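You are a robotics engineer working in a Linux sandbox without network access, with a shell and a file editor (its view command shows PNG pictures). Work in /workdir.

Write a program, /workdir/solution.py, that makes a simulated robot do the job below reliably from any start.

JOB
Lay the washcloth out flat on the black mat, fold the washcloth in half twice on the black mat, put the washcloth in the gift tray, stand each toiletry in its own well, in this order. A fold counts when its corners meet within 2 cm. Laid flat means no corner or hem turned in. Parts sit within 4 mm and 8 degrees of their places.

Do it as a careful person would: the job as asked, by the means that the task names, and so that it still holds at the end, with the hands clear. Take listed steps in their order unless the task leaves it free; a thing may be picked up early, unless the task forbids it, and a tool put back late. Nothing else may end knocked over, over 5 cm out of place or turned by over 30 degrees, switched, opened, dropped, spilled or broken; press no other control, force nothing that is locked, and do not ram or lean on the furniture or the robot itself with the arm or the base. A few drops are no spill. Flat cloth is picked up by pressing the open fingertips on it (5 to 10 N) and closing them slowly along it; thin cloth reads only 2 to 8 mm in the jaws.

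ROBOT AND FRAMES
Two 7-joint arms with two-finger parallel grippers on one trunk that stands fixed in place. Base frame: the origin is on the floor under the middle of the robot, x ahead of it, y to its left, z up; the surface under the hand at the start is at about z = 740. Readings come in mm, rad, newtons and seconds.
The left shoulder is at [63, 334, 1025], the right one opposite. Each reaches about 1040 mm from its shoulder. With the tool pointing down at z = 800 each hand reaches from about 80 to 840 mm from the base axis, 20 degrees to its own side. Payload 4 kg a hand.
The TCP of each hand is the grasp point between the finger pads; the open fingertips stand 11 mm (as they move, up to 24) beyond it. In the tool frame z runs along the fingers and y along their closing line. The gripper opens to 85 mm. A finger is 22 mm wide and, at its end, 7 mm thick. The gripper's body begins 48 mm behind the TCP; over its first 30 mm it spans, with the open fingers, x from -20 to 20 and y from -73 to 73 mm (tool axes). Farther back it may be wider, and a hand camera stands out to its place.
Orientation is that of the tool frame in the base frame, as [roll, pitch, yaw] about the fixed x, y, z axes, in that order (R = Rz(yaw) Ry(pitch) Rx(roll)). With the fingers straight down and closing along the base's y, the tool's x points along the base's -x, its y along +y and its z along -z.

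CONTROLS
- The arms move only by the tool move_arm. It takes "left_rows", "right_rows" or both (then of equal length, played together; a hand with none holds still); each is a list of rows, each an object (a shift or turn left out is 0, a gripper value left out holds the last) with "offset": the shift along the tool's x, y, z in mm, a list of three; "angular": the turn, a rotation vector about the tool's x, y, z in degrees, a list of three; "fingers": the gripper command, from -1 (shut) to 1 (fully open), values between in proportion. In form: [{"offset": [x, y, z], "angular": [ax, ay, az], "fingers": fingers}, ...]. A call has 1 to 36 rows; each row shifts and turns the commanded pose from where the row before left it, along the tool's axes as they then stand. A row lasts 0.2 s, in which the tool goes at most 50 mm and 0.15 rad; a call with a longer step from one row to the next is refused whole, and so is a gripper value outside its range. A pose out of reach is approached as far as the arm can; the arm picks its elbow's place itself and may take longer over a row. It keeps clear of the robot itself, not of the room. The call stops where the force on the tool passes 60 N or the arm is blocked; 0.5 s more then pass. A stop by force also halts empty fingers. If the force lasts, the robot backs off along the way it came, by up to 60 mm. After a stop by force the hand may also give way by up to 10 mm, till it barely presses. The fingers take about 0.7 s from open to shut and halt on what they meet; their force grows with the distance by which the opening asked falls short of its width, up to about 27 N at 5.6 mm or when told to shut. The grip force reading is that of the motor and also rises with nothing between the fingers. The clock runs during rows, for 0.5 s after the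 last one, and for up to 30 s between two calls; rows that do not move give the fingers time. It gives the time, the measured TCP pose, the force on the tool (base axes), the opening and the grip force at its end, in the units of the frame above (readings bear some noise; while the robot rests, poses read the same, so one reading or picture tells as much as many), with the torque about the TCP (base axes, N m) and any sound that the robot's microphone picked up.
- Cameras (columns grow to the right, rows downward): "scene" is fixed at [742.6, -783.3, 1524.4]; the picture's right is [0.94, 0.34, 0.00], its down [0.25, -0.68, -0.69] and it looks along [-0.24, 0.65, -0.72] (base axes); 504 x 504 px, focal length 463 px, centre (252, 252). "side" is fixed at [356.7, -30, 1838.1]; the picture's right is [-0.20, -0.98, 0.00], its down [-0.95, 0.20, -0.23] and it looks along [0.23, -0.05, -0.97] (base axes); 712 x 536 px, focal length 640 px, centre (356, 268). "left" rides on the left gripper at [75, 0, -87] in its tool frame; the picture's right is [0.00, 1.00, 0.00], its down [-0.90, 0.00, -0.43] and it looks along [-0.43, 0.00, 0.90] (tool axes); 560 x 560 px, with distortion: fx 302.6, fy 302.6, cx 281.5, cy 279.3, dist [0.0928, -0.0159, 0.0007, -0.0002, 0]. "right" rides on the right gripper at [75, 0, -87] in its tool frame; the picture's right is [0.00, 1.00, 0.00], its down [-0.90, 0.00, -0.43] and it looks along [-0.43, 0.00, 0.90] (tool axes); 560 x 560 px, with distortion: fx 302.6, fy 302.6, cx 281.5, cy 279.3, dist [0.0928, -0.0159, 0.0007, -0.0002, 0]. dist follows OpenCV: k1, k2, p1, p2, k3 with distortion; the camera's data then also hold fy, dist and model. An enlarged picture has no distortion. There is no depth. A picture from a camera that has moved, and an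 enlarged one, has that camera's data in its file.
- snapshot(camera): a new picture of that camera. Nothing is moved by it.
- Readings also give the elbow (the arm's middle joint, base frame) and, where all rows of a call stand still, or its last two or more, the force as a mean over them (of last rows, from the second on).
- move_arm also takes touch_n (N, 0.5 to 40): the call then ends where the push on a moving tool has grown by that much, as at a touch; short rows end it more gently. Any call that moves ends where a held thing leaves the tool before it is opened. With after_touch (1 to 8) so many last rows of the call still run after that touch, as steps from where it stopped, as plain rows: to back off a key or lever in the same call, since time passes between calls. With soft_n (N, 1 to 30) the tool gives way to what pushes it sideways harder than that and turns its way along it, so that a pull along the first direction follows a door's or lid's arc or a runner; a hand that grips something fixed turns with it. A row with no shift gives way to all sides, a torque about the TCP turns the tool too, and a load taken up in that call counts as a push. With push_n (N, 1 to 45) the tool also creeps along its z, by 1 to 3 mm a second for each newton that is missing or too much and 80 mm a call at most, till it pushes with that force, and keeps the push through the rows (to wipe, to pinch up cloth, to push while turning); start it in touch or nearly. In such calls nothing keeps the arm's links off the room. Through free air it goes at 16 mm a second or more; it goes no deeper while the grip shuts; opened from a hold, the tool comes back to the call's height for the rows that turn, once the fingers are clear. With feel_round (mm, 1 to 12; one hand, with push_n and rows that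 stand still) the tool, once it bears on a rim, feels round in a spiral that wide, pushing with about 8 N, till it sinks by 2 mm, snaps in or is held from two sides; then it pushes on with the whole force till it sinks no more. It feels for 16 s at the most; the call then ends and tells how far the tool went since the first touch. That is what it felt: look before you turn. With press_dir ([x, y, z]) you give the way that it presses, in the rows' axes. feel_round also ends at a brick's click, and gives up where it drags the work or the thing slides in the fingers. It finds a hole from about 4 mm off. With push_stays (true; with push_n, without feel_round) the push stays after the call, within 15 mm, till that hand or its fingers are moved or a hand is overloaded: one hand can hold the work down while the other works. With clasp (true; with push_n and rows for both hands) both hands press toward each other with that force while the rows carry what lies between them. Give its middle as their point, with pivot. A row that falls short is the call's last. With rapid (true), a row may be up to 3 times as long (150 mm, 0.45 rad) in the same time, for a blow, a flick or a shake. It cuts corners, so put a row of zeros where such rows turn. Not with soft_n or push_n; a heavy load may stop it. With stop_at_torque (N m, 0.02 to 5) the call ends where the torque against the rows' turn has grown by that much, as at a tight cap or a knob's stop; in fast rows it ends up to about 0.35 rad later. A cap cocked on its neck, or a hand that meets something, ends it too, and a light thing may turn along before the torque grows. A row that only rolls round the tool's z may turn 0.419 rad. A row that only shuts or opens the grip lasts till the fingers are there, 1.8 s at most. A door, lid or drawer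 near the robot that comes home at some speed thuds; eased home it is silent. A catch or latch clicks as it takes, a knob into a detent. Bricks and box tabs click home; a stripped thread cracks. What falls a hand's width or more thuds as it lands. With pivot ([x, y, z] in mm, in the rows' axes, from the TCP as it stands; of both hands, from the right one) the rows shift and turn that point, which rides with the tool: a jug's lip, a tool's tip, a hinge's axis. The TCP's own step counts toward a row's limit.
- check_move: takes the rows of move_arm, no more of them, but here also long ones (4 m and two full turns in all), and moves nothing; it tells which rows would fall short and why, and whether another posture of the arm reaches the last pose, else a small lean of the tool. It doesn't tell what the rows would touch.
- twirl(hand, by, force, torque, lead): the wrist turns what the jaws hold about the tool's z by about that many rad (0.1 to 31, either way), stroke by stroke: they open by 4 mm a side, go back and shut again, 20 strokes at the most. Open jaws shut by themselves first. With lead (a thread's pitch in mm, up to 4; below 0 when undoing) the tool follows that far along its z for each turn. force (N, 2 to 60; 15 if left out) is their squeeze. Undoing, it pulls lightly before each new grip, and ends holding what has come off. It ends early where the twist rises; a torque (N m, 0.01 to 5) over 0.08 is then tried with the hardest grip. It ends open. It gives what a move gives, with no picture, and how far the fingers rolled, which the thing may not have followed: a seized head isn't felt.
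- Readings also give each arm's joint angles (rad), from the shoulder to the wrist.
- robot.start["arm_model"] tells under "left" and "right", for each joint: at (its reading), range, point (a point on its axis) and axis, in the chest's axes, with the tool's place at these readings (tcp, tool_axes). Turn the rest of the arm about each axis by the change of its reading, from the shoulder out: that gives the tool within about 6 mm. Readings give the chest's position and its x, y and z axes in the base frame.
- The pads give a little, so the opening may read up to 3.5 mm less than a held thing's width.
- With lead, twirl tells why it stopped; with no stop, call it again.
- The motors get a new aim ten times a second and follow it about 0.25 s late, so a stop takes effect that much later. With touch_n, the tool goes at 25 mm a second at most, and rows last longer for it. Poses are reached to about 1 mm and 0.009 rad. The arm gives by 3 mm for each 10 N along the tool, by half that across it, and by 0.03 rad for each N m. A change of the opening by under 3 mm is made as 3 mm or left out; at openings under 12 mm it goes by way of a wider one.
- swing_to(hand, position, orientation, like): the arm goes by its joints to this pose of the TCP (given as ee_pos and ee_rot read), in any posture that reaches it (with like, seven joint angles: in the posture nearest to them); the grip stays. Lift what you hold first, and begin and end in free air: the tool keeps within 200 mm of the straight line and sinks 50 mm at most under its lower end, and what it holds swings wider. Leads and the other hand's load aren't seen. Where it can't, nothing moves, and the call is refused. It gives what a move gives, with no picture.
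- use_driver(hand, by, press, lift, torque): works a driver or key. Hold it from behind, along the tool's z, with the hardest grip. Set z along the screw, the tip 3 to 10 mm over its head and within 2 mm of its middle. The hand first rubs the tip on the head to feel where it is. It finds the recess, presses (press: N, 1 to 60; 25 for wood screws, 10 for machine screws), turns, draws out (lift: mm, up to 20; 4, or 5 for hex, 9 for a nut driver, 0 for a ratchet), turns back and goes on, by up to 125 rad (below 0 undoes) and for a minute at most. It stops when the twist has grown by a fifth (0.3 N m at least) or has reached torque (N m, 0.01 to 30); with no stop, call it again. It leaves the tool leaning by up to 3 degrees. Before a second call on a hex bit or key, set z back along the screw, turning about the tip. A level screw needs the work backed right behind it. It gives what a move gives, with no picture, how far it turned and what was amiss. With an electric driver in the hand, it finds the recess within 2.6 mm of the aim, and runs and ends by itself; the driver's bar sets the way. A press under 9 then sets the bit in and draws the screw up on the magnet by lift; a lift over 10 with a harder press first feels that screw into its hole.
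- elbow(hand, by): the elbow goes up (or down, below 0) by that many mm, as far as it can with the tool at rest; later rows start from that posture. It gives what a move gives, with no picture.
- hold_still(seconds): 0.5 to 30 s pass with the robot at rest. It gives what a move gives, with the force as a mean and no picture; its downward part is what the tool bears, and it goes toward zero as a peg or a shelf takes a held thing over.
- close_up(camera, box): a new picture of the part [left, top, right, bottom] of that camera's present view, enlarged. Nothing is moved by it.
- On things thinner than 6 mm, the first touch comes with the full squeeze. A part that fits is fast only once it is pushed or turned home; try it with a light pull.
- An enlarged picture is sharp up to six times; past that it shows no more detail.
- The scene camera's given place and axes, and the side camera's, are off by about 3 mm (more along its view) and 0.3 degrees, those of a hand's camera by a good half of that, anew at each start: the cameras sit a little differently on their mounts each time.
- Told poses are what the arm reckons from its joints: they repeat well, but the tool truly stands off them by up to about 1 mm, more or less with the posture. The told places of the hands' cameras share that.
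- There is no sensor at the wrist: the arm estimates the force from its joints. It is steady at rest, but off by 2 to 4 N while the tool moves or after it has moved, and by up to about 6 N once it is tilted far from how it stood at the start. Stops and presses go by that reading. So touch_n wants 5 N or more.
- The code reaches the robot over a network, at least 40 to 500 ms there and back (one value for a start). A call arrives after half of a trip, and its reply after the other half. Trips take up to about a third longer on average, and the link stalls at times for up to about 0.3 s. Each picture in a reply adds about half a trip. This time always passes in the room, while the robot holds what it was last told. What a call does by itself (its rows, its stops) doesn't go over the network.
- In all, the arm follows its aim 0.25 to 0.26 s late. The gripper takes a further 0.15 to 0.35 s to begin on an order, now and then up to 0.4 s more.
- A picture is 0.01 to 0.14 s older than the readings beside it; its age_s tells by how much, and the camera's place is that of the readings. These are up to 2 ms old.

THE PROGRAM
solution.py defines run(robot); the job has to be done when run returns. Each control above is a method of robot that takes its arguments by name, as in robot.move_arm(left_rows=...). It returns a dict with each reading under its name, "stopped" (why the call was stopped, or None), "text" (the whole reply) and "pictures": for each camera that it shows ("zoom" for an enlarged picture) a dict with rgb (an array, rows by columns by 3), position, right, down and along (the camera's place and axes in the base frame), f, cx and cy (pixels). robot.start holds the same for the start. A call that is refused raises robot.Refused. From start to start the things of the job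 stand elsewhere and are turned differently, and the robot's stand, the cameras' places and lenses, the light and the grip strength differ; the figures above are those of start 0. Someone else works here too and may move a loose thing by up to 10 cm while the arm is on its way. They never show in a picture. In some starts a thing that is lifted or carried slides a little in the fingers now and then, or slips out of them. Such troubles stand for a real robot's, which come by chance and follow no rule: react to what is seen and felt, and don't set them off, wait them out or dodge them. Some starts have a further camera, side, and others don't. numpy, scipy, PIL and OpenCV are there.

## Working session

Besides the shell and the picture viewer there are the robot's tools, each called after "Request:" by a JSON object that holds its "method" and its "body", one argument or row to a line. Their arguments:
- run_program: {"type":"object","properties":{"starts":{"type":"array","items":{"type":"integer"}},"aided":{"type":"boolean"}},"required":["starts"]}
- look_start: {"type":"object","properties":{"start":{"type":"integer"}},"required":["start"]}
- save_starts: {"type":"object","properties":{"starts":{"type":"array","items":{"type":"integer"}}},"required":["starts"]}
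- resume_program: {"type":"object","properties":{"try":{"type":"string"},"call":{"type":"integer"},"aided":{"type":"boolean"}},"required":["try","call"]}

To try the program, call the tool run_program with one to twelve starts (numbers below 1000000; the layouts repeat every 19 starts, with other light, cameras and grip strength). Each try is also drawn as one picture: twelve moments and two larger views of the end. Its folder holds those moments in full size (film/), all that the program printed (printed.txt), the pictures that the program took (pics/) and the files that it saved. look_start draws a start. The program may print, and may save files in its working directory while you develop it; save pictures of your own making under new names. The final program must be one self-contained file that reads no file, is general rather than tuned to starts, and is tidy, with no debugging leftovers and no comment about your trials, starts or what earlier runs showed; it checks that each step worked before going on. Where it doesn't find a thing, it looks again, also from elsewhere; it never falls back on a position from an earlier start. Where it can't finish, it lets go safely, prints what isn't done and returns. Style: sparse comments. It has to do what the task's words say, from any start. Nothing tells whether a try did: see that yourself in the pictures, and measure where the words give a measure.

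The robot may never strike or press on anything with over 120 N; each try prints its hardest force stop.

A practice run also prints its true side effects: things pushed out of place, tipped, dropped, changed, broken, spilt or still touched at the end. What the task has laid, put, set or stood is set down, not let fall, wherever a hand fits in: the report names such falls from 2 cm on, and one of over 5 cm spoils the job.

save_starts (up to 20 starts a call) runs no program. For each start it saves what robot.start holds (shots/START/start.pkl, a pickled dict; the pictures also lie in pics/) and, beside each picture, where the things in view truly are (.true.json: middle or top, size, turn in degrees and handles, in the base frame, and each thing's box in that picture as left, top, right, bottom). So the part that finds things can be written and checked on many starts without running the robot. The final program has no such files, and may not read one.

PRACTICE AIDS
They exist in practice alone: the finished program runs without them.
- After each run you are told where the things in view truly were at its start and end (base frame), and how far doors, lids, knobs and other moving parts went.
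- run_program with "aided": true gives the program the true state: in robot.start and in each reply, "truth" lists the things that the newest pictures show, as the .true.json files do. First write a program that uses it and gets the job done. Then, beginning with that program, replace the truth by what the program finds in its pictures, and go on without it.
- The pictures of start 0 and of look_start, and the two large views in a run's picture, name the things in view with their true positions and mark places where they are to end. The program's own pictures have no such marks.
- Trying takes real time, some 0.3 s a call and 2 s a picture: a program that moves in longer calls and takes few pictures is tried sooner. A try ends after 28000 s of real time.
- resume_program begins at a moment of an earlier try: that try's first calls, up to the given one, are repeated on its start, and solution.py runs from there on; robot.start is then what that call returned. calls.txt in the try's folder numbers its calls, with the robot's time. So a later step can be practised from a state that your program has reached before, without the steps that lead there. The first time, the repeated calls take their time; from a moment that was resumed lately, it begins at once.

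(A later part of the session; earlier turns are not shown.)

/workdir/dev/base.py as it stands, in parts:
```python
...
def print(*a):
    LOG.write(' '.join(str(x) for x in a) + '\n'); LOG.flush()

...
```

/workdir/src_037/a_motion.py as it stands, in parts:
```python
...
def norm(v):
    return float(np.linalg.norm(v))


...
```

Request:
{"method": "run_program", "body": {
  "starts": [110,111,112,113,114,115,116,117,118,119,120,121]
}}

```text
start 110: the program ran to its end; ended at 923 s after 462 calls; force stops 0; side effects: none; picture: runs/037_start110/film.png
truly, at the start (base frame, mm): washcloth middle [514.0, 306.0, 764.0], its own corners [[512.0, 381.0, 748.0], [460.0, 298.0, 745.0], [538.0, 168.0, 745.0], [569.0, 381.0, 747.0]], 32% lying open; black mat top [501.0, 280.0, 742.0], turned -90.0 degrees; gift tray top [436.0, -40.0, 746.0], turned -90.0 degrees; toner bottle middle [561.0, -239.0, 785.0], turned -69.0 degrees; cream jar middle [398.0, -201.0, 760.0], turned -83.0 degrees; soap carton middle [474.0, -202.0, 765.0], turned 62.0 degrees; serum bottle middle [790.0, -124.0, 778.0], turned 140.0 degrees; balm stick middle [367.0, -278.0, 771.0], turned -120.0 degrees; gift tray middle [476.0, -40.0, 758.0], turned -90.0 degrees; gold grid middle [596.0, -355.0, 744.0], turned -87.0 degrees; purple colour pan middle [446.0, -370.0, 744.0], turned -103.0 degrees; pink colour pan middle [366.0, -370.0, 744.0], turned -96.0 degrees; cream colour pan middle [486.0, -435.0, 744.0], turned -81.0 degrees; blue colour pan middle [426.0, -435.0, 744.0], turned -103.0 degrees; brown colour pan middle [366.0, -435.0, 744.0], turned -93.0 degrees; palette lid middle [631.0, -570.0, 839.0], turned to 112.0 degrees (shut 0.0, open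 112.0)
truly, at the end (base frame, mm): washcloth middle [438.0, -33.0, 759.0], its own corners [[371.0, 38.0, 754.0], [372.0, 38.0, 762.0], [372.0, 24.0, 767.0], [376.0, 33.0, 749.0]], 26% lying open; black mat top [501.0, 280.0, 742.0], turned -90.0 degrees; gift tray top [436.0, -33.0, 746.0], turned -93.0 degrees; toner bottle middle [573.0, 41.0, 803.0], turned -72.0 degrees; cream jar middle [570.0, -9.0, 778.0], turned -134.0 degrees; soap carton middle [567.0, -54.0, 783.0], turned 87.0 degrees; serum bottle middle [565.0, -90.0, 796.0], turned -117.0 degrees; balm stick middle [564.0, -124.0, 789.0], turned -123.0 degrees; gift tray middle [476.0, -35.0, 758.0], turned -93.0 degrees; leaflet middle [840.0, 139.0, 873.0], turned -89.0 degrees; gold grid middle [596.0, -355.0, 744.0], turned -87.0 degrees
truly, parts that move: palette lid turns from 0 (shut) to 112 (open) degrees: 112 at the start, 112 to 112 on the way, 112 at the end

start 111: the program ran to its end; ended at 466 s after 291 calls; force stops 0; side effects: none; picture: runs/037_start111/film.png
truly, at the start (base frame, mm): washcloth middle [538.0, 110.0, 765.0], its own corners [[527.0, 176.0, 747.0], [492.0, 84.0, 745.0], [613.0, -20.0, 745.0], [547.0, 189.0, 745.0]], 32% lying open; black mat top [551.0, 130.0, 742.0], turned -90.0 degrees; gift tray top [486.0, -190.0, 746.0], turned -90.0 degrees; toner bottle middle [771.0, -260.0, 785.0], turned -130.0 degrees; cream jar middle [495.0, -401.0, 760.0], turned 81.0 degrees; soap carton middle [386.0, -418.0, 765.0], turned 99.0 degrees; serum bottle middle [394.0, -328.0, 778.0], turned -29.0 degrees; balm stick middle [495.0, -324.0, 771.0], turned -157.0 degrees; gift tray middle [526.0, -190.0, 758.0], turned -90.0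 degrees; pink colour pan middle [416.0, -520.0, 744.0], turned -96.0 degrees; purple colour pan middle [496.0, -520.0, 744.0], turned -103.0 degrees; brown colour pan middle [416.0, -585.0, 744.0], turned -93.0 degrees; blue colour pan middle [476.0, -585.0, 744.0], turned -103.0 degrees; gold grid middle [646.0, -505.0, 744.0], turned -87.0 degrees; cream colour pan middle [536.0, -585.0, 744.0], turned -81.0 degrees
truly, at the end (base frame, mm): washcloth middle [480.0, -183.0, 759.0], its own corners [[410.0, -130.0, 768.0], [409.0, -116.0, 764.0], [409.0, -123.0, 757.0], [408.0, -127.0, 751.0]], 27% lying open; black mat top [551.0, 130.0, 742.0], turned -90.0 degrees; gift tray top [487.0, -185.0, 746.0], turned -90.0 degrees; toner bottle middle [620.0, -105.0, 803.0], turned -81.0 degrees; cream jar middle [618.0, -154.0, 778.0], turned 47.0 degrees; soap carton middle [619.0, -200.0, 783.0], turned 90.0 degrees; serum bottle middle [618.0, -237.0, 796.0], turned -29.0 degrees; balm stick middle [619.0, -271.0, 789.0], turned -157.0 degrees; gift tray middle [527.0, -185.0, 758.0], turned -90.0 degrees; leaflet middle [858.0, 12.0, 873.0], turned -100.0 degrees; gold grid middle [646.0, -505.0, 744.0], turned -87.0 degrees
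truly, parts that move: palette lid turns from 0 (shut) to 112 (open) degrees: 112 at the start, 112 to 112 on the way, 112 at the end

start 112: the program ran to its end; ended at 399 s after 220 calls; force stops 0; side effects: none; picture: runs/037_start112/film.png
truly, at the start (base frame, mm): washcloth middle [471.0, 199.0, 765.0], its own corners [[484.0, 272.0, 747.0], [421.0, 198.0, 745.0], [475.0, 59.0, 745.0], [526.0, 265.0, 745.0]], 30% lying open; black mat top [451.0, 180.0, 742.0], turned -90.0 degrees; gift tray top [386.0, -140.0, 746.0], turned -90.0 degrees; toner bottle middle [611.0, -224.0, 785.0], turned 88.0 degrees; cream jar middle [655.0, -354.0, 760.0], turned -11.0 degrees; soap carton middle [311.0, -393.0, 765.0], turned 78.0 degrees; serum bottle middle [584.0, -332.0, 778.0], turned -8.0 degrees; balm stick middle [323.0, -301.0, 771.0], turned -100.0 degrees; gift tray middle [426.0, -140.0, 758.0], turned -90.0 degrees; leaflet middle [750.0, 51.0, 873.0], turned -95.0 degrees; gold grid middle [546.0, -455.0, 744.0], turned -87.0 degrees; purple colour pan middle [396.0, -470.0, 744.0], turned -103.0 degrees; pink colour pan middle [316.0, -470.0, 744.0], turned -96.0 degrees; cream colour pan middle [436.0, -535.0, 744.0], turned -81.0 degrees; blue colour pan middle [376.0, -535.0, 744.0], turned -103.0 degrees
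truly, at the end (base frame, mm): washcloth middle [385.0, -136.0, 759.0], its own corners [[315.0, -74.0, 754.0], [318.0, -66.0, 761.0], [315.0, -80.0, 766.0], [320.0, -76.0, 749.0]], 26% lying open; black mat top [451.0, 180.0, 742.0], turned -90.0 degrees; gift tray top [384.0, -138.0, 746.0], turned -90.0 degrees; toner bottle middle [515.0, -57.0, 803.0], turned 134.0 degrees; cream jar middle [515.0, -106.0, 778.0], turned 50.0 degrees; soap carton middle [515.0, -151.0, 783.0], turned 90.0 degrees; serum bottle middle [516.0, -189.0, 796.0], turned -8.0 degrees; balm stick middle [516.0, -222.0, 789.0], turned 171.0 degrees; gift tray middle [424.0, -138.0, 758.0], turned -90.0 degrees; leaflet middle [750.0, 51.0, 873.0], turned -95.0 degrees
truly, parts that move: palette lid turns from 0 (shut) to 112 (open) degrees: 112 at the start, 112 to 112 on the way, 112 at the end

start 113: the program ran to its end; ended at 473 s after 256 calls; force stops 0; side effects: none; picture: runs/037_start113/film.png
truly, at the start (base frame, mm): washcloth middle [534.0, 263.0, 765.0], its own corners [[516.0, 331.0, 749.0], [484.0, 236.0, 745.0], [597.0, 136.0, 745.0], [567.0, 349.0, 747.0]], 32% lying open; black mat top [551.0, 230.0, 742.0], turned -90.0 degrees; gift tray top [486.0, -90.0, 746.0], turned -90.0 degrees; toner bottle middle [786.0, -234.0, 785.0], turned -65.0 degrees; cream jar middle [815.0, -311.0, 760.0], turned -129.0 degrees; soap carton middle [636.0, -281.0, 765.0], turned 126.0 degrees; serum bottle middle [537.0, -354.0, 778.0], turned 2.0 degrees; balm stick middle [394.0, -300.0, 771.0], turned -176.0 degrees; palette case middle [573.0, -620.0, 754.0], turned -90.0 degrees; brown colour pan middle [416.0, -485.0, 744.0],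 turned -93.0 degrees; blue colour pan middle [476.0, -485.0, 744.0], turned -103.0 degrees; palette lid middle [681.0, -620.0, 839.0], turned to 112.0 degrees (shut 0.0, open 112.0); cream colour pan middle [536.0, -485.0, 744.0], turned -81.0 degrees; sponge wand middle [615.0, -820.0, 755.0], turned -180.0 degrees; pink colour pan middle [416.0, -420.0, 744.0], turned -96.0 degrees; purple colour pan middle [496.0, -420.0, 744.0], turned -103.0 degrees
truly, at the end (base frame, mm): washcloth middle [483.0, -92.0, 759.0], its own corners [[414.0, -45.0, 749.0], [411.0, -32.0, 764.0], [410.0, -32.0, 758.0], [413.0, -33.0, 752.0]], 25% lying open; black mat top [551.0, 230.0, 742.0], turned -90.0 degrees; gift tray top [486.0, -90.0, 746.0], turned -90.0 degrees; toner bottle middle [617.0, -9.0, 803.0], turned -20.0 degrees; cream jar middle [618.0, -58.0, 778.0], turned -67.0 degrees; soap carton middle [617.0, -104.0, 783.0], turned 90.0 degrees; serum bottle middle [617.0, -141.0, 796.0], turned 2.0 degrees; balm stick middle [617.0, -174.0, 789.0], turned -176.0 degrees; gift tray middle [526.0, -90.0, 758.0], turned -90.0 degrees; leaflet middle [886.0, 173.0, 873.0], turned -82.0 degrees; gold grid middle [646.0, -405.0, 744.0], turned -87.0 degrees
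truly, parts that move: palette lid turns from 0 (shut) to 112 (open) degrees: 112 at the start, 112 to 112 on the way, 112 at the end

start 114: the program ran to its end; ended at 403 s after 233 calls; force stops 0; side effects: none; picture: runs/037_start114/film.png
truly, at the start (base frame, mm): washcloth middle [533.0, 50.0, 768.0], its own corners [[538.0, 116.0, 749.0], [492.0, 31.0, 745.0], [572.0, -81.0, 745.0], [579.0, 120.0, 745.0]], 29% lying open; black mat top [551.0, 80.0, 742.0], turned -90.0 degrees; gift tray top [486.0, -240.0, 746.0], turned -90.0 degrees; toner bottle middle [477.0, -466.0, 785.0], turned 88.0 degrees; cream jar middle [679.0, -408.0, 760.0], turned 4.0 degrees; soap carton middle [774.0, -454.0, 765.0], turned -64.0 degrees; serum bottle middle [480.0, -380.0, 778.0], turned -102.0 degrees; balm stick middle [390.0, -376.0, 771.0], turned -16.0 degrees; pink colour pan middle [416.0, -570.0, 744.0], turned -96.0 degrees; purple colour pan middle [496.0, -570.0, 744.0], turned -103.0 degrees; blue colour pan middle [476.0, -635.0, 744.0], turned -103.0 degrees; brown colour pan middle [416.0, -635.0, 744.0], turned -93.0 degrees; cream colour pan middle [536.0, -635.0, 744.0], turned -81.0 degrees; gift tray middle [526.0, -240.0, 758.0], turned -90.0 degrees; gold grid middle [646.0, -555.0, 744.0], turned -87.0 degrees; palette lid middle [681.0, -770.0, 839.0], turned to 112.0 degrees (shut 0.0, open 112.0)
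truly, at the end (base frame, mm): washcloth middle [482.0, -237.0, 759.0], its own corners [[406.0, -181.0, 754.0], [411.0, -177.0, 761.0], [408.0, -190.0, 766.0], [408.0, -181.0, 749.0]], 26% lying open; black mat top [551.0, 80.0, 742.0], turned -90.0 degrees; gift tray top [486.0, -240.0, 746.0], turned -90.0 degrees; toner bottle middle [618.0, -160.0, 803.0], turned 88.0 degrees; cream jar middle [618.0, -209.0, 778.0], turned 6.0 degrees; soap carton middle [618.0, -254.0, 783.0], turned 90.0 degrees; serum bottle middle [619.0, -292.0, 796.0], turned -102.0 degrees; balm stick middle [618.0, -325.0, 789.0], turned -16.0 degrees; gift tray middle [526.0, -240.0, 758.0], turned -90.0 degrees; leaflet middle [898.0, -168.0, 873.0], turned -88.0 degrees; gold grid middle [646.0, -555.0, 744.0], turned -87.0 degrees
truly, parts that move: palette lid turns from 0 (shut) to 112 (open) degrees: 112 at the start, 112 to 112 on the way, 112 at the end

start 115: the program ran to its end; ended at 1649 s after 825 calls; force stops 0; side effects: none; picture: runs/037_start115/film.png
truly, at the start (base frame, mm): washcloth middle [576.0, 190.0, 766.0], its own corners [[586.0, 262.0, 747.0], [526.0, 189.0, 745.0], [583.0, 50.0, 745.0], [648.0, 262.0, 746.0]], 31% lying open; black mat top [601.0, 180.0, 742.0], turned -90.0 degrees; gift tray top [536.0, -140.0, 746.0], turned -90.0 degrees; toner bottle middle [617.0, -302.0, 785.0], turned 92.0 degrees; cream jar middle [513.0, -308.0, 760.0], turned -114.0 degrees; soap carton middle [725.0, -293.0, 765.0], turned 96.0 degrees; serum bottle middle [579.0, -400.0, 778.0], turned -59.0 degrees; balm stick middle [407.0, -239.0, 771.0], turned -130.0 degrees; purple colour pan middle [546.0, -470.0, 744.0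], turned -103.0 degrees; pink colour pan middle [466.0, -470.0, 744.0], turned -96.0 degrees; blue colour pan middle [526.0, -535.0, 744.0], turned -103.0 degrees; brown colour pan middle [466.0, -535.0, 744.0], turned -93.0 degrees; cream colour pan middle [586.0, -535.0, 744.0], turned -81.0 degrees; gold grid middle [696.0, -455.0, 744.0], turned -87.0 degrees; gift tray middle [576.0, -140.0, 758.0], turned -90.0 degrees; palette lid middle [731.0, -670.0, 839.0], turned to 112.0 degrees (shut 0.0, open 112.0)
truly, at the end (base frame, mm): washcloth middle [539.0, -131.0, 759.0], its own corners [[472.0, -72.0, 769.0], [476.0, -69.0, 749.0], [473.0, -62.0, 753.0], [473.0, -61.0, 759.0]], 24% lying open; black mat top [601.0, 180.0, 742.0], turned -90.0 degrees; gift tray top [536.0, -140.0, 746.0], turned -90.0 degrees; toner bottle middle [667.0, -60.0, 803.0], turned 92.0 degrees; cream jar middle [667.0, -109.0, 778.0], turned -114.0 degrees; soap carton middle [668.0, -154.0, 783.0], turned 90.0 degrees; serum bottle middle [668.0, -190.0, 796.0], turned -60.0 degrees; balm stick middle [668.0, -226.0, 789.0], turned 140.0 degrees; gift tray middle [576.0, -140.0, 758.0], turned -90.0 degrees; leaflet middle [947.0, 67.0, 873.0], turned -87.0 degrees; gold grid middle [696.0, -455.0, 744.0], turned -87.0 degrees
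truly, parts that move: palette lid turns from 0 (shut) to 112 (open) degrees: 112 at the start, 112 to 112 on the way, 112 at the end

start 116: the program ran to its end; ended at 426 s after 242 calls; force stops 0; side effects: none; picture: runs/037_start116/film.png
truly, at the start (base frame, mm): washcloth middle [500.0, 269.0, 763.0], its own corners [[520.0, 338.0, 749.0], [444.0, 276.0, 745.0], [480.0, 129.0, 745.0], [575.0, 331.0, 746.0]], 33% lying open; black mat top [451.0, 230.0, 742.0], turned -90.0 degrees; gift tray top [386.0, -90.0, 746.0], turned -90.0 degrees; toner bottle middle [297.0, -328.0, 785.0], turned -130.0 degrees; cream jar middle [354.0, -260.0, 760.0], turned 64.0 degrees; soap carton middle [692.0, -146.0, 765.0], turned -69.0 degrees; serum bottle middle [442.0, -349.0, 778.0], turned 68.0 degrees; balm stick middle [410.0, -301.0, 771.0], turned 113.0 degrees; gift tray middle [426.0, -90.0, 758.0], turned -90.0 degrees; gold grid middle [546.0, -405.0, 744.0], turned -87.0 degrees; purple colour pan middle [396.0, -420.0, 744.0], turned -103.0 degrees; pink colour pan middle [316.0, -420.0, 744.0], turned -96.0 degrees; cream colour pan middle [436.0, -485.0, 744.0], turned -81.0 degrees; blue colour pan middle [376.0, -485.0, 744.0], turned -103.0 degrees; brown colour pan middle [316.0, -485.0, 744.0], turned -93.0 degrees; palette lid middle [581.0, -620.0, 839.0], turned to 112.0 degrees (shut 0.0, open 112.0)
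truly, at the end (base frame, mm): washcloth middle [387.0, -87.0, 759.0], its own corners [[323.0, -22.0, 749.0], [322.0, -32.0, 768.0], [321.0, -18.0, 759.0], [314.0, -24.0, 755.0]], 25% lying open; black mat top [451.0, 230.0, 742.0], turned -90.0 degrees; gift tray top [386.0, -90.0, 746.0], turned -90.0 degrees; toner bottle middle [518.0, -10.0, 803.0], turned 140.0 degrees; cream jar middle [518.0, -59.0, 778.0], turned 49.0 degrees; soap carton middle [518.0, -104.0, 783.0], turned 90.0 degrees; serum bottle middle [518.0, -141.0, 796.0], turned 68.0 degrees; balm stick middle [518.0, -175.0, 789.0], turned 114.0 degrees; gift tray middle [426.0, -90.0, 758.0], turned -90.0 degrees; leaflet middle [802.0, 196.0, 873.0], turned -93.0 degrees; gold grid middle [546.0, -405.0, 744.0], turned -87.0 degrees
truly, parts that move: palette lid turns from 0 (shut) to 112 (open) degrees: 112 at the start, 112 to 112 on the way, 112 at the end

start 117: the program ran to its end; ended at 608 s after 353 calls; force stops 0; side effects: none; picture: runs/037_start117/film.png
truly, at the start (base frame, mm): washcloth middle [501.0, 239.0, 765.0], its own corners [[497.0, 315.0, 748.0], [459.0, 228.0, 746.0], [568.0, 123.0, 745.0], [553.0, 322.0, 746.0]], 28% lying open; black mat top [451.0, 230.0, 742.0], turned -90.0 degrees; gift tray top [386.0, -90.0, 746.0], turned -90.0 degrees; toner bottle middle [650.0, -179.0, 785.0], turned -135.0 degrees; cream jar middle [343.0, -292.0, 760.0], turned -41.0 degrees; soap carton middle [671.0, -268.0, 765.0], turned -175.0 degrees; serum bottle middle [533.0, -269.0, 778.0], turned -79.0 degrees; balm stick middle [411.0, -309.0, 771.0], turned 94.0 degrees; gold grid middle [546.0, -405.0, 744.0], turned -87.0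 degrees; purple colour pan middle [396.0, -420.0, 744.0], turned -103.0 degrees; gift tray middle [426.0, -90.0, 758.0], turned -90.0 degrees; pink colour pan middle [316.0, -420.0, 744.0], turned -96.0 degrees; cream colour pan middle [436.0, -485.0, 744.0], turned -81.0 degrees; blue colour pan middle [376.0, -485.0, 744.0], turned -103.0 degrees; brown colour pan middle [316.0, -485.0, 744.0], turned -93.0 degrees; palette lid middle [581.0, -620.0, 839.0], turned to 112.0 degrees (shut 0.0, open 112.0)
truly, at the end (base frame, mm): washcloth middle [387.0, -88.0, 759.0], its own corners [[314.0, -24.0, 755.0], [317.0, -24.0, 762.0], [318.0, -32.0, 767.0], [320.0, -27.0, 749.0]], 26% lying open; black mat top [451.0, 230.0, 742.0], turned -90.0 degrees; gift tray top [386.0, -90.0, 746.0], turned -90.0 degrees; toner bottle middle [518.0, -11.0, 803.0], turned -29.0 degrees; cream jar middle [518.0, -60.0, 778.0], turned -130.0 degrees; soap carton middle [518.0, -105.0, 783.0], turned 90.0 degrees; serum bottle middle [518.0, -141.0, 796.0], turned -79.0 degrees; balm stick middle [518.0, -176.0, 789.0], turned 95.0 degrees; gift tray middle [426.0, -91.0, 758.0], turned -90.0 degrees; leaflet middle [775.0, 94.0, 873.0], turned -98.0 degrees; gold grid middle [546.0, -405.0, 744.0], turned -87.0 degrees
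truly, parts that move: palette lid turns from 0 (shut) to 112 (open) degrees: 112 at the start, 112 to 112 on the way, 112 at the end

start 118: the program ran to its end; ended at 391 s after 255 calls; force stops 0; side effects: none; picture: runs/037_start118/film.png
truly, at the start (base frame, mm): washcloth middle [543.0, 120.0, 767.0], its own corners [[548.0, 188.0, 748.0], [500.0, 108.0, 745.0], [576.0, -11.0, 745.0], [590.0, 196.0, 746.0]], 29% lying open; black mat top [601.0, 130.0, 742.0], turned -90.0 degrees; gift tray top [536.0, -190.0, 746.0], turned -90.0 degrees; toner bottle middle [692.0, -367.0, 785.0], turned 46.0 degrees; cream jar middle [582.0, -338.0, 760.0], turned 86.0 degrees; soap carton middle [812.0, -321.0, 765.0], turned 13.0 degrees; serum bottle middle [587.0, -419.0, 778.0], turned 28.0 degrees; balm stick middle [502.0, -416.0, 771.0], turned 26.0 degrees; gift tray middle [576.0, -190.0, 758.0], turned -90.0 degrees; pink colour pan middle [466.0, -520.0, 744.0], turned -96.0 degrees; purple colour pan middle [546.0, -520.0, 744.0], turned -103.0 degrees; brown colour pan middle [466.0, -585.0, 744.0], turned -93.0 degrees; blue colour pan middle [526.0, -585.0, 744.0], turned -103.0 degrees; gold grid middle [696.0, -505.0, 744.0], turned -87.0 degrees
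truly, at the end (base frame, mm): washcloth middle [539.0, -192.0, 759.0], its own corners [[463.0, -135.0, 755.0], [468.0, -132.0, 763.0], [469.0, -142.0, 768.0], [467.0, -134.0, 749.0]], 26% lying open; black mat top [601.0, 130.0, 742.0], turned -90.0 degrees; gift tray top [536.0, -190.0, 746.0], turned -90.0 degrees; toner bottle middle [667.0, -110.0, 803.0], turned 46.0 degrees; cream jar middle [669.0, -159.0, 778.0], turned 86.0 degrees; soap carton middle [668.0, -205.0, 783.0], turned -90.0 degrees; serum bottle middle [668.0, -241.0, 796.0], turned 28.0 degrees; balm stick middle [668.0, -275.0, 789.0], turned -99.0 degrees; gift tray middle [576.0, -190.0, 758.0], turned -90.0 degrees; leaflet middle [918.0, -20.0, 873.0], turned -92.0 degrees; gold grid middle [696.0, -505.0, 744.0], turned -87.0 degrees
truly, parts that move: palette lid turns from 0 (shut) to 112 (open) degrees: 112 at the start, 112 to 112 on the way, 112 at the end

start 119: the program ran to its end; ended at 358 s after 230 calls; force stops 0; side effects: none; picture: runs/037_start119/film.png
truly, at the start (base frame, mm): washcloth middle [518.0, 142.0, 765.0], its own corners [[485.0, 211.0, 746.0], [474.0, 114.0, 745.0], [591.0, 26.0, 745.0], [545.0, 230.0, 745.0]], 31% lying open; black mat top [501.0, 130.0, 742.0], turned -90.0 degrees; gift tray top [436.0, -190.0, 746.0], turned -90.0 degrees; toner bottle middle [685.0, -280.0, 785.0], turned -20.0 degrees; cream jar middle [513.0, -350.0, 760.0], turned -135.0 degrees; soap carton middle [614.0, -343.0, 765.0], turned -57.0 degrees; serum bottle middle [420.0, -334.0, 778.0], turned 65.0 degrees; balm stick middle [558.0, -408.0, 771.0], turned 38.0 degrees; purple colour pan middle [446.0, -520.0, 744.0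], turned -103.0 degrees; gift tray middle [476.0, -190.0, 758.0], turned -90.0 degrees; pink colour pan middle [366.0, -520.0, 744.0], turned -96.0 degrees; blue colour pan middle [426.0, -585.0, 744.0], turned -103.0 degrees; brown colour pan middle [366.0, -585.0, 744.0], turned -93.0 degrees; gold grid middle [596.0, -505.0, 744.0], turned -87.0 degrees; cream colour pan middle [486.0, -585.0, 744.0], turned -81.0 degrees
truly, at the end (base frame, mm): washcloth middle [435.0, -190.0, 759.0], its own corners [[365.0, -127.0, 755.0], [367.0, -121.0, 760.0], [366.0, -136.0, 767.0], [368.0, -126.0, 749.0]], 25% lying open; black mat top [501.0, 130.0, 742.0], turned -90.0 degrees; gift tray top [436.0, -190.0, 746.0], turned -90.0 degrees; toner bottle middle [568.0, -110.0, 803.0], turned 25.0 degrees; cream jar middle [568.0, -160.0, 778.0], turned -165.0 degrees; soap carton middle [568.0, -204.0, 783.0], turned -90.0 degrees; serum bottle middle [567.0, -241.0, 796.0], turned 65.0 degrees; balm stick middle [568.0, -274.0, 789.0], turned 39.0 degrees; gift tray middle [476.0, -190.0, 758.0], turned -90.0 degrees; leaflet middle [811.0, 56.0, 873.0], turned -88.0 degrees; gold grid middle [596.0, -505.0, 744.0], turned -87.0 degrees
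truly, parts that move: palette lid turns from 0 (shut) to 112 (open) degrees: 112 at the start, 112 to 112 on the way, 112 at the end

start 120: the program ran to its end; ended at 350 s after 215 calls; force stops 0; side effects: none; picture: runs/037_start120/film.png
truly, at the start (base frame, mm): washcloth middle [517.0, 175.0, 765.0], its own corners [[487.0, 243.0, 748.0], [474.0, 145.0, 745.0], [593.0, 60.0, 745.0], [543.0, 271.0, 745.0]], 31% lying open; black mat top [551.0, 180.0, 742.0], turned -90.0 degrees; gift tray top [486.0, -140.0, 746.0], turned -90.0 degrees; toner bottle middle [581.0, -292.0, 785.0], turned -157.0 degrees; cream jar middle [390.0, -376.0, 760.0], turned -79.0 degrees; soap carton middle [516.0, -365.0, 765.0], turned 160.0 degrees; serum bottle middle [731.0, -243.0, 778.0], turned 65.0 degrees; balm stick middle [736.0, -365.0, 771.0], turned 5.0 degrees; pink colour pan middle [416.0, -470.0, 744.0], turned -96.0 degrees; purple colour pan middle [496.0, -470.0, 744.0], turned -103.0 degrees; gift tray middle [526.0, -140.0, 758.0], turned -90.0 degrees; brown colour pan middle [416.0, -535.0, 744.0], turned -93.0 degrees; blue colour pan middle [476.0, -535.0, 744.0], turned -103.0 degrees; cream colour pan middle [536.0, -535.0, 744.0], turned -81.0 degrees; gold grid middle [646.0, -455.0, 744.0], turned -87.0 degrees
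truly, at the end (base frame, mm): washcloth middle [485.0, -144.0, 759.0], its own corners [[410.0, -89.0, 754.0], [414.0, -73.0, 760.0], [416.0, -86.0, 766.0], [419.0, -92.0, 749.0]], 26% lying open; black mat top [551.0, 180.0, 742.0], turned -90.0 degrees; gift tray top [485.0, -140.0, 746.0], turned -90.0 degrees; toner bottle middle [618.0, -60.0, 803.0], turned -157.0 degrees; cream jar middle [617.0, -109.0, 778.0], turned -79.0 degrees; soap carton middle [617.0, -154.0, 783.0], turned 90.0 degrees; serum bottle middle [617.0, -191.0, 796.0], turned 110.0 degrees; balm stick middle [617.0, -225.0, 789.0], turned 65.0 degrees; gift tray middle [525.0, -140.0, 758.0], turned -90.0 degrees; leaflet middle [900.0, 45.0, 873.0], turned -86.0 degrees; gold grid middle [646.0, -455.0, 744.0], turned -87.0 degrees
truly, parts that move: palette lid turns from 0 (shut) to 112 (open) degrees: 112 at the start, 112 to 112 on the way, 112 at the end

start 121: the program ran to its end; ended at 389 s after 234 calls; force stops 0; side effects: none; picture: runs/037_start121/film.png
truly, at the start (base frame, mm): washcloth middle [492.0, 203.0, 764.0], its own corners [[474.0, 267.0, 748.0], [444.0, 173.0, 745.0], [570.0, 78.0, 745.0], [498.0, 285.0, 745.0]], 32% lying open; black mat top [451.0, 230.0, 742.0], turned -90.0 degrees; gift tray top [386.0, -90.0, 746.0], turned -90.0 degrees; toner bottle middle [282.0, -262.0, 785.0], turned 91.0 degrees; cream jar middle [346.0, -250.0, 760.0], turned -7.0 degrees; soap carton middle [670.0, -317.0, 765.0], turned 141.0 degrees; serum bottle middle [448.0, -238.0, 778.0], turned 36.0 degrees; balm stick middle [493.0, -302.0, 771.0], turned -54.0 degrees; leaflet middle [794.0, 164.0, 873.0], turned -86.0 degrees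; gold grid middle [546.0, -405.0, 744.0], turned -87.0 degrees; gift tray middle [426.0, -90.0, 758.0], turned -90.0 degrees; purple colour pan middle [396.0, -420.0, 744.0], turned -103.0 degrees; pink colour pan middle [316.0, -420.0, 744.0], turned -96.0 degrees; cream colour pan middle [436.0, -485.0, 744.0], turned -81.0 degrees; blue colour pan middle [376.0, -485.0, 744.0], turned -103.0 degrees; brown colour pan middle [316.0, -485.0, 744.0], turned -93.0 degrees
truly, at the end (base frame, mm): washcloth middle [384.0, -86.0, 759.0], its own corners [[310.0, -24.0, 755.0], [314.0, -22.0, 763.0], [314.0, -36.0, 767.0], [315.0, -27.0, 749.0]], 26% lying open; black mat top [451.0, 230.0, 742.0], turned -90.0 degrees; gift tray top [386.0, -90.0, 746.0], turned -90.0 degrees; toner bottle middle [518.0, -11.0, 803.0], turned -14.0 degrees; cream jar middle [518.0, -59.0, 778.0], turned -7.0 degrees; soap carton middle [519.0, -104.0, 783.0], turned -90.0 degrees; serum bottle middle [518.0, -142.0, 796.0], turned 36.0 degrees; balm stick middle [518.0, -175.0, 789.0], turned -54.0 degrees; gift tray middle [426.0, -90.0, 758.0], turned -90.0 degrees; leaflet middle [794.0, 164.0, 873.0], turned -86.0 degrees; gold grid middle [546.0, -405.0, 744.0], turned -87.0 degrees
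truly, parts that move: palette lid turns from 0 (shut) to 112 (open) degrees: 112 at the start, 112 to 112 on the way, 112 at the end
```

```bash
cd /workdir && cat runs/037_start*/printed.txt; python3 - <<'E'
import numpy as np
C={110:[[371,38,754],[372,38,762],[372,24,767],[376,33,749]],
111:[[410,-130,768],[409,-116,764],[409,-123,757],[408,-127,751]],
112:[[315,-74,754],[318,-66,761],[315,-80,766],[320,-76,749]],
113:[[414,-45,749],[411,-32,764],[410,-32,758],[413,-33,752]],
114:[[406,-181,754],[411,-177,761],[408,-190,766],[408,-181,749]],
115:[[472,-72,769],[476,-69,749],[473,-62,753],[473,-61,759]],
116:[[323,-22,749],[322,-32,768],[321,-18,759],[314,-24,755]],
117:[[314,-24,755],[317,-24,762],[318,-32,767],[320,-27,749]],
118:[[463,-135,755],[468,-132,763],[469,-142,768],[467,-134,749]],
119:[[365,-127,755],[367,-121,760],[366,-136,767],[368,-126,749]],
120:[[410,-89,754],[414,-73,760],[416,-86,766],[419,-92,749]],
121:[[310,-24,755],[314,-22,763],[314,-36,767],[315,-27,749]]}
for k,c in C.items():
    c=np.array(c,float); d=c[:,None]-c
    print(k, round(np.linalg.norm(d[...,:2],axis=2).max(),1), round(np.linalg.norm(d,axis=2).max(),1))
E
head -c 1500 runs/037_start115/calls.txt; ls runs/037_start115/pics | wc -l
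```

```text
110 14.0 20.5
111 14.0 17.4
112 14.3 18.2
113 13.6 20.1
114 13.3 19.2
115 11.0 20.6
116 14.0 21.5
117 8.9 18.8
118 10.0 20.7
119 15.0 20.7
120 19.6 22.5
121 14.0 20.1
1 2.9 s move_arm
2 3.2 s snapshot
3 8.6 s move_arm
4 8.9 s snapshot
5 12.1 s move_arm
6 12.4 s snapshot
7 15.6 s move_arm
8 15.9 s snapshot
9 18.3 s move_arm
10 20.2 s move_arm
11 20.5 s snapshot
12 22.8 s move_arm
13 23.1 s snapshot
14 26.5 s move_arm
15 26.7 s snapshot
16 30.0 s move_arm
17 30.3 s snapshot
18 31.7 s move_arm
19 34.6 s move_arm
20 34.9 s close_up
21 37.3 s move_arm
22 37.6 s close_up
23 41.6 s move_arm
24 41.9 s close_up
25 42.4 s close_up
26 43.7 s move_arm
27 46.1 s move_arm
28 47.7 s move_arm
29 51.1 s move_arm
30 52.2 s move_arm
31 57.8 s move_arm
32 60.6 s move_arm
33 62.2 s move_arm
34 67.0 s move_arm
35 69.4 s move_arm
36 72.2 s move_arm
37 73.4 s move_arm
38 75.6 s move_arm
39 75.9 s close_up
40 79.1 s move_arm
41 80.5 s move_arm
42 84.8 s move_arm
43 86.5 s move_arm
44 89.3 s move_arm
45 89.5 s close_up
46 93.9 s move_arm
47 94.2 s close_up
48 94.8 s close_up
49 96.2 s move_arm
50 98.7 s move_arm
51 100.2 s move_arm
52 103.6 s move_arm
53 105.5 s move_arm
54 111.3 s move_arm
55 112.9 s move_arm
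56 115.7 s move_arm
57 116.9 s move_arm
58 119.1 s move_arm
59 119.4 s close_up
60 121.6 s move_arm
61 123.1 s move_arm
62 125.9 s move_arm
63 127.6 s move_arm
64 129.3 s move_arm
65 129.6 s close_up
66 132.7 s move_arm
67 133.0 s close_up
68 136.1 s move_arm
69 137.5 s move_arm
70 141.0 s move_arm
71 142.6 s move_arm
72 144.0 s move_arm
73 144.3 s close_up
74 146.6 s move_arm
75 147.9 s move_arm
76 151.1 s move_arm
77 152.7 s move_arm
78 154.2 s move_arm
79 392
```

View /workdir/runs/037_start115/film.png

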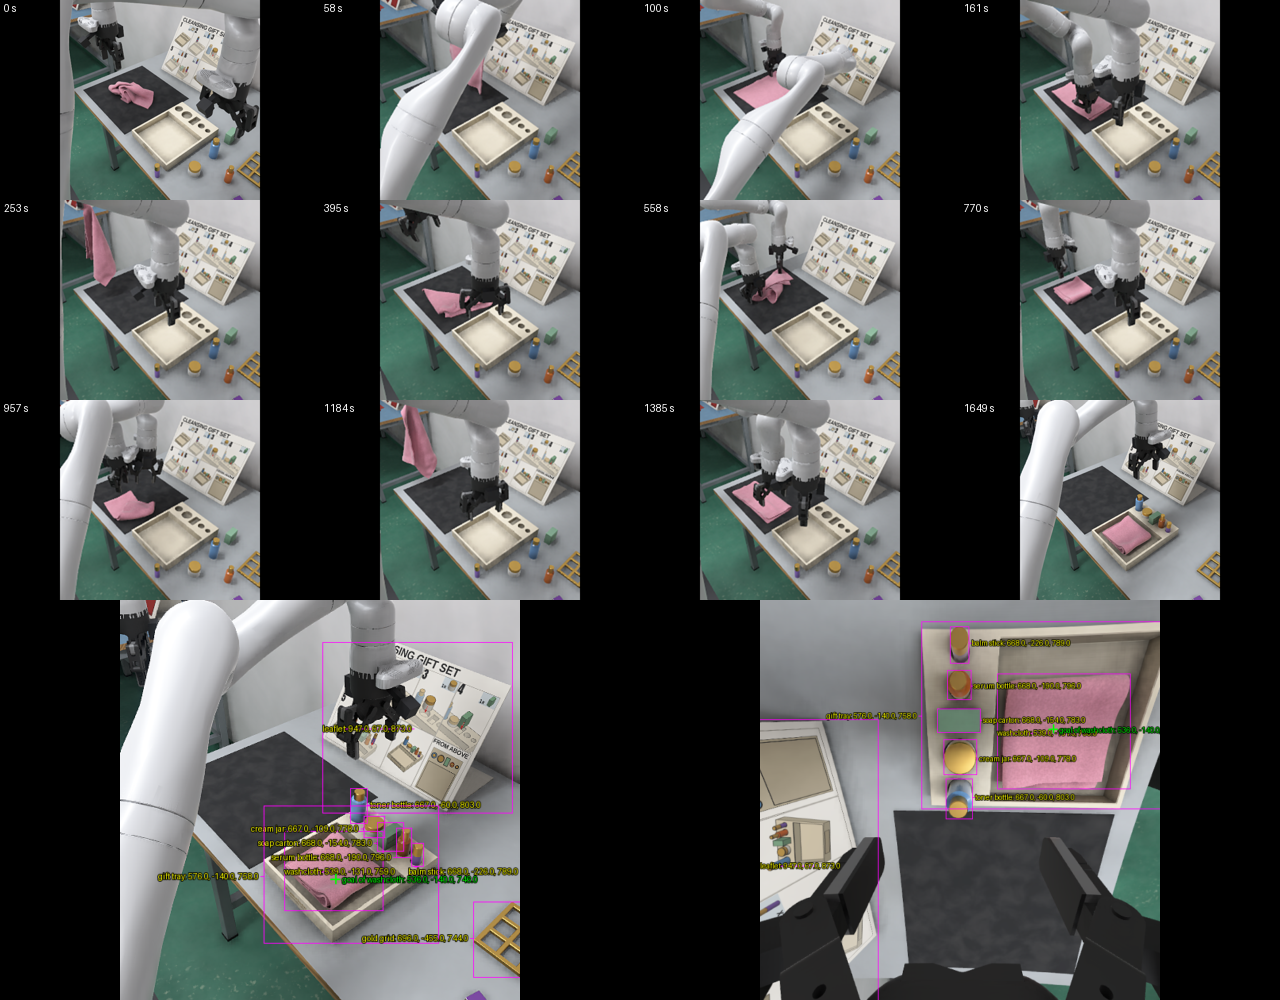

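View /workdir/runs/037_start110/film.png

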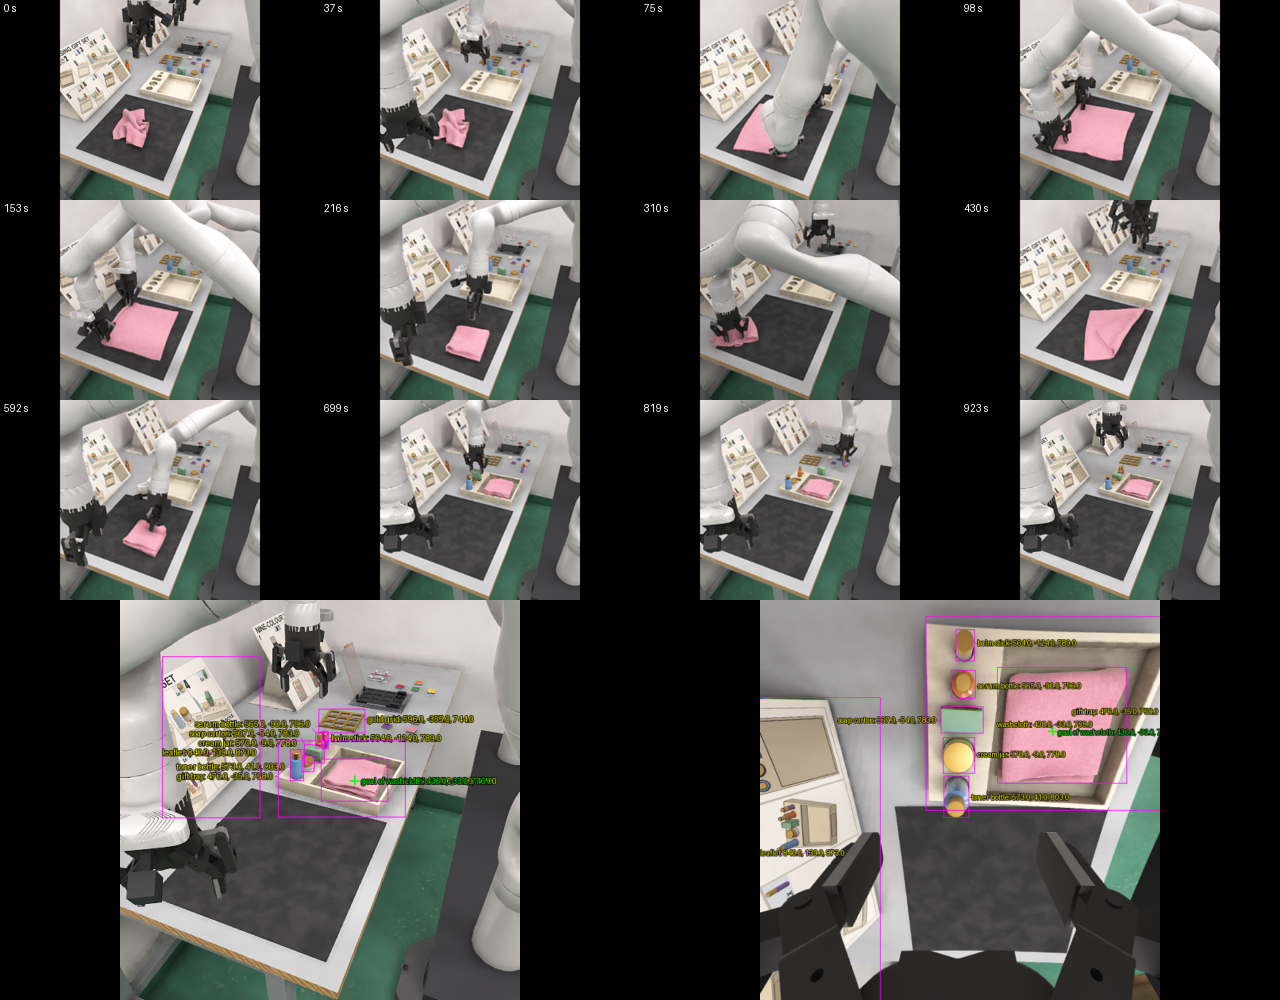

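```bash
cd /workdir && cat dev/pic.py dev/tile.py; ls runs/037_start115/pics | grep png | tr '\n' ' '; grep -v -E "move_arm$|close_up$|snapshot$" runs/037_start1*/calls.txt | head -20; awk '{printf "%s:%d ", $1,$2}' <(grep close_up runs/037_start115/calls.txt)
```

```text
# pic.py rundir call... -> picture files of those calls
import sys,glob,os
d=sys.argv[1]; calls=[l.split() for l in open(d+'/calls.txt')]
shots=[int(c[0]) for c in calls if c[3] in('snapshot','close_up')]
pics=[p for p in sorted(glob.glob(d+'/pics/*.png'),key=lambda p:int(os.path.basename(p).split('_')[0])) if int(os.path.basename(p).split('_')[0])]
for a in sys.argv[2:]:
    lo,hi=(a.split('-')*2)[:2]
    print(*[p for s,p in zip(shots[-len(pics):],pics) if int(lo)<=s<=int(hi)])
import sys,cv2,numpy as np,glob,os
# tile.py out cols size files...
out,cols,sz=sys.argv[1],int(sys.argv[2]),int(sys.argv[3])
ims=[]
for f in sys.argv[4:]:
    im=cv2.imread(f); k=sz/max(im.shape[:2]); im=cv2.resize(im,None,fx=k,fy=k,interpolation=cv2.INTER_AREA if k<1 else cv2.INTER_CUBIC)
    c=np.zeros((sz,sz,3),np.uint8); c[:im.shape[0],:im.shape[1]]=im[:sz,:sz]
    p=f.split('/'); lab=(p[1].split('_start')[-1]+':' if p[0]=='runs' else '')+os.path.basename(f)[:-4]
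    cv2.putText(c,lab,(3,14),0,0.5,(0,0,0),3); cv2.putText(c,lab,(3,14),0,0.5,(0,255,255),1); ims.append(c)
while len(ims)%cols: ims.append(np.zeros((sz,sz,3),np.uint8))
cv2.imwrite(out,np.vstack([np.hstack(ims[i:i+cols]) for i in range(0,len(ims),cols)]))
000_left.png 000_right.png 000_scene.png 000_side.png 002_left.png 005_left.png 007_left.png 010_left.png 013_right.png 016_right.png 018_right.png 021_right.png 024_zoom.png 027_zoom.png 029_zoom.png 030_zoom.png 049_zoom.png 057_zoom.png 060_zoom.png 061_zoom.png 076_zoom.png 083_zoom.png 086_zoom.png 093_zoom.png 100_zoom.png 107_zoom.png 109_zoom.png 112_zoom.png 125_zoom.png 127_zoom.png 134_zoom.png 136_zoom.png 143_zoom.png 145_zoom.png 152_zoom.png 154_zoom.png 156_zoom.png 158_zoom.png 174_zoom.png 176_zoom.png 178_zoom.png 179_zoom.png 195_zoom.png 197_zoom.png 199_zoom.png 202_zoom.png 203_zoom.png 219_zoom.png 221_zoom.png 223_zoom.png 224_zoom.png 239_zoom.png 242_zoom.png 245_zoom.png 254_zoom.png 256_zoom.png 266_zoom.png 268_zoom.png 270_zoom.png 284_zoom.png 286_zoom.png 290_zoom.png 298_zoom.png 300_zoom.png 310_zoom.png 312_zoom.png 314_zoom.png 315_zoom.png 331_zoom.png 333_zoom.png 336_zoom.png 344_zoom.png 346_zoom.png 348_zoom.png 363_zoom.png 370_zoom.png 372_zoom.png 373_zoom.png 386_zoom.png 388_zoom.png 394_zoom.png 400_zoom.png 407_zoom.png 409_zoom.png 411_zoom.png 423_zoom.png 425_zoom.png 432_zoom.png 434_zoom.png 440_zoom.png 442_zoom.png 445_right.png 447_zoom.png 456_left.png 462_zoom.png 464_zoom.png 466_zoom.png 470_zoom.png 473_zoom.png 487_zoom.png 489_zoom.png 491_zoom.png 505_zoom.png 507_zoom.png 509_zoom.png 510_zoom.png 522_zoom.png 524_zoom.png 526_zoom.png 534_zoom.png 536_zoom.png 545_zoom.png 548_zoom.png 551_zoom.png 559_zoom.png 561_zoom.png 563_zoom.png 573_zoom.png 575_zoom.png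 578_zoom.png 587_zoom.png 589_zoom.png 602_zoom.png 604_zoom.png 607_zoom.png 620_zoom.png 622_zoom.png 624_zoom.png 632_zoom.png 634_zoom.png 644_zoom.png 646_zoom.png 648_zoom.png 649_zoom.png 663_zoom.png 670_zoom.png 672_zoom.png 674_zoom.png 675_zoom.png 689_zoom.png 696_zoom.png 702_zoom.png 704_zoom.png 705_zoom.png 716_zoom.png 722_zoom.png 728_zoom.png 731_zoom.png 737_zoom.png 739_zoom.png 741_zoom.png 753_zoom.png 755_zoom.png 761_zoom.png 763_zoom.png 766_right.png 768_zoom.png 777_left.png 783_zoom.png 785_zoom.png 787_right.png 789_right.png 791_right.png 793_zoom.png 795_zoom.png 797_zoom.png 803_right.png 805_zoom.png 809_right.png 812_zoom.png 814_zoom.png 816_zoom.png 822_right.png 824_zoom.png 828_right.png 830_zoom.png 832_zoom.png 834_zoom.png 840_right.png 842_zoom.png 846_right.png 848_zoom.png 850_zoom.png 852_zoom.png 858_right.png 860_zoom.png 864_right.png 866_zoom.png 869_zoom.png 871_zoom.png 877_right.png 879_zoom.png 883_right.png 885_right.png 887_right.png 889_right.png runs/037_start119/calls.txt:2 9.5 s swing_to
20:34 22:37 24:41 25:42 39:75 45:89 47:94 48:94 59:119 65:129 67:133 73:144 79:154 85:164 87:166 89:170 100:192 102:194 108:205 110:207 116:216 118:218 124:228 126:230 128:233 130:235 143:269 145:271 147:274 148:275 162:311 164:313 166:315 168:320 169:320 183:355 185:357 187:360 188:360 202:393 204:395 207:401 215:419 217:422 226:448 228:450 230:455 243:493 245:495 248:502 256:519 258:520 267:545 269:547 271:553 272:553 286:590 288:592 291:599 299:615 301:617 303:620 317:654 323:668 325:673 326:673 338:699 340:702 346:713 352:723 358:734 360:737 362:741 374:766 376:767 382:778 384:780 390:790 392:792 397:802 411:835 413:837 415:841 418:846 421:853 434:887 436:889 438:892 451:930 453:932 455:939 456:940 467:960 469:962 471:965 479:982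 481:983 490:1006 492:1008 495:1015 503:1033 505:1035 507:1038 517:1059 519:1061 521:1064 530:1082 532:1086 545:1118 547:1120 549:1122 562:1155 564:1157 566:1160 574:1176 576:1177 585:1200 587:1203 589:1208 590:1209 604:1244 610:1262 612:1264 614:1269 615:1269 629:1301 635:1319 641:1332 643:1336 644:1337 655:1360 661:1372 667:1382 669:1385 675:1396 677:1399 679:1402 691:1427 693:1429 699:1439 701:1441 706:1451 720:1482 722:1484 730:1511 732:1513 734:1516 742:1528 748:1537 750:1540 752:1542 760:1554 766:1563 768:1566 770:1569 778:1579 784:1589 786:1592 788:1595 796:1606 802:1617 804:1619 806:1623 814:1635 
```

```bash
cd /workdir && p=runs/037_start115/pics; python3 dev/tile.py dev/v.png 6 250 $(for n in 076 083 093 100 107 109 125 127 134 136 143 145 152 154 370 386 388 394 400 407 409 423 425 432 434 440 442 462 464 466; do echo $p/${n}_zoom.png; done)
```

```text
(no output)
```

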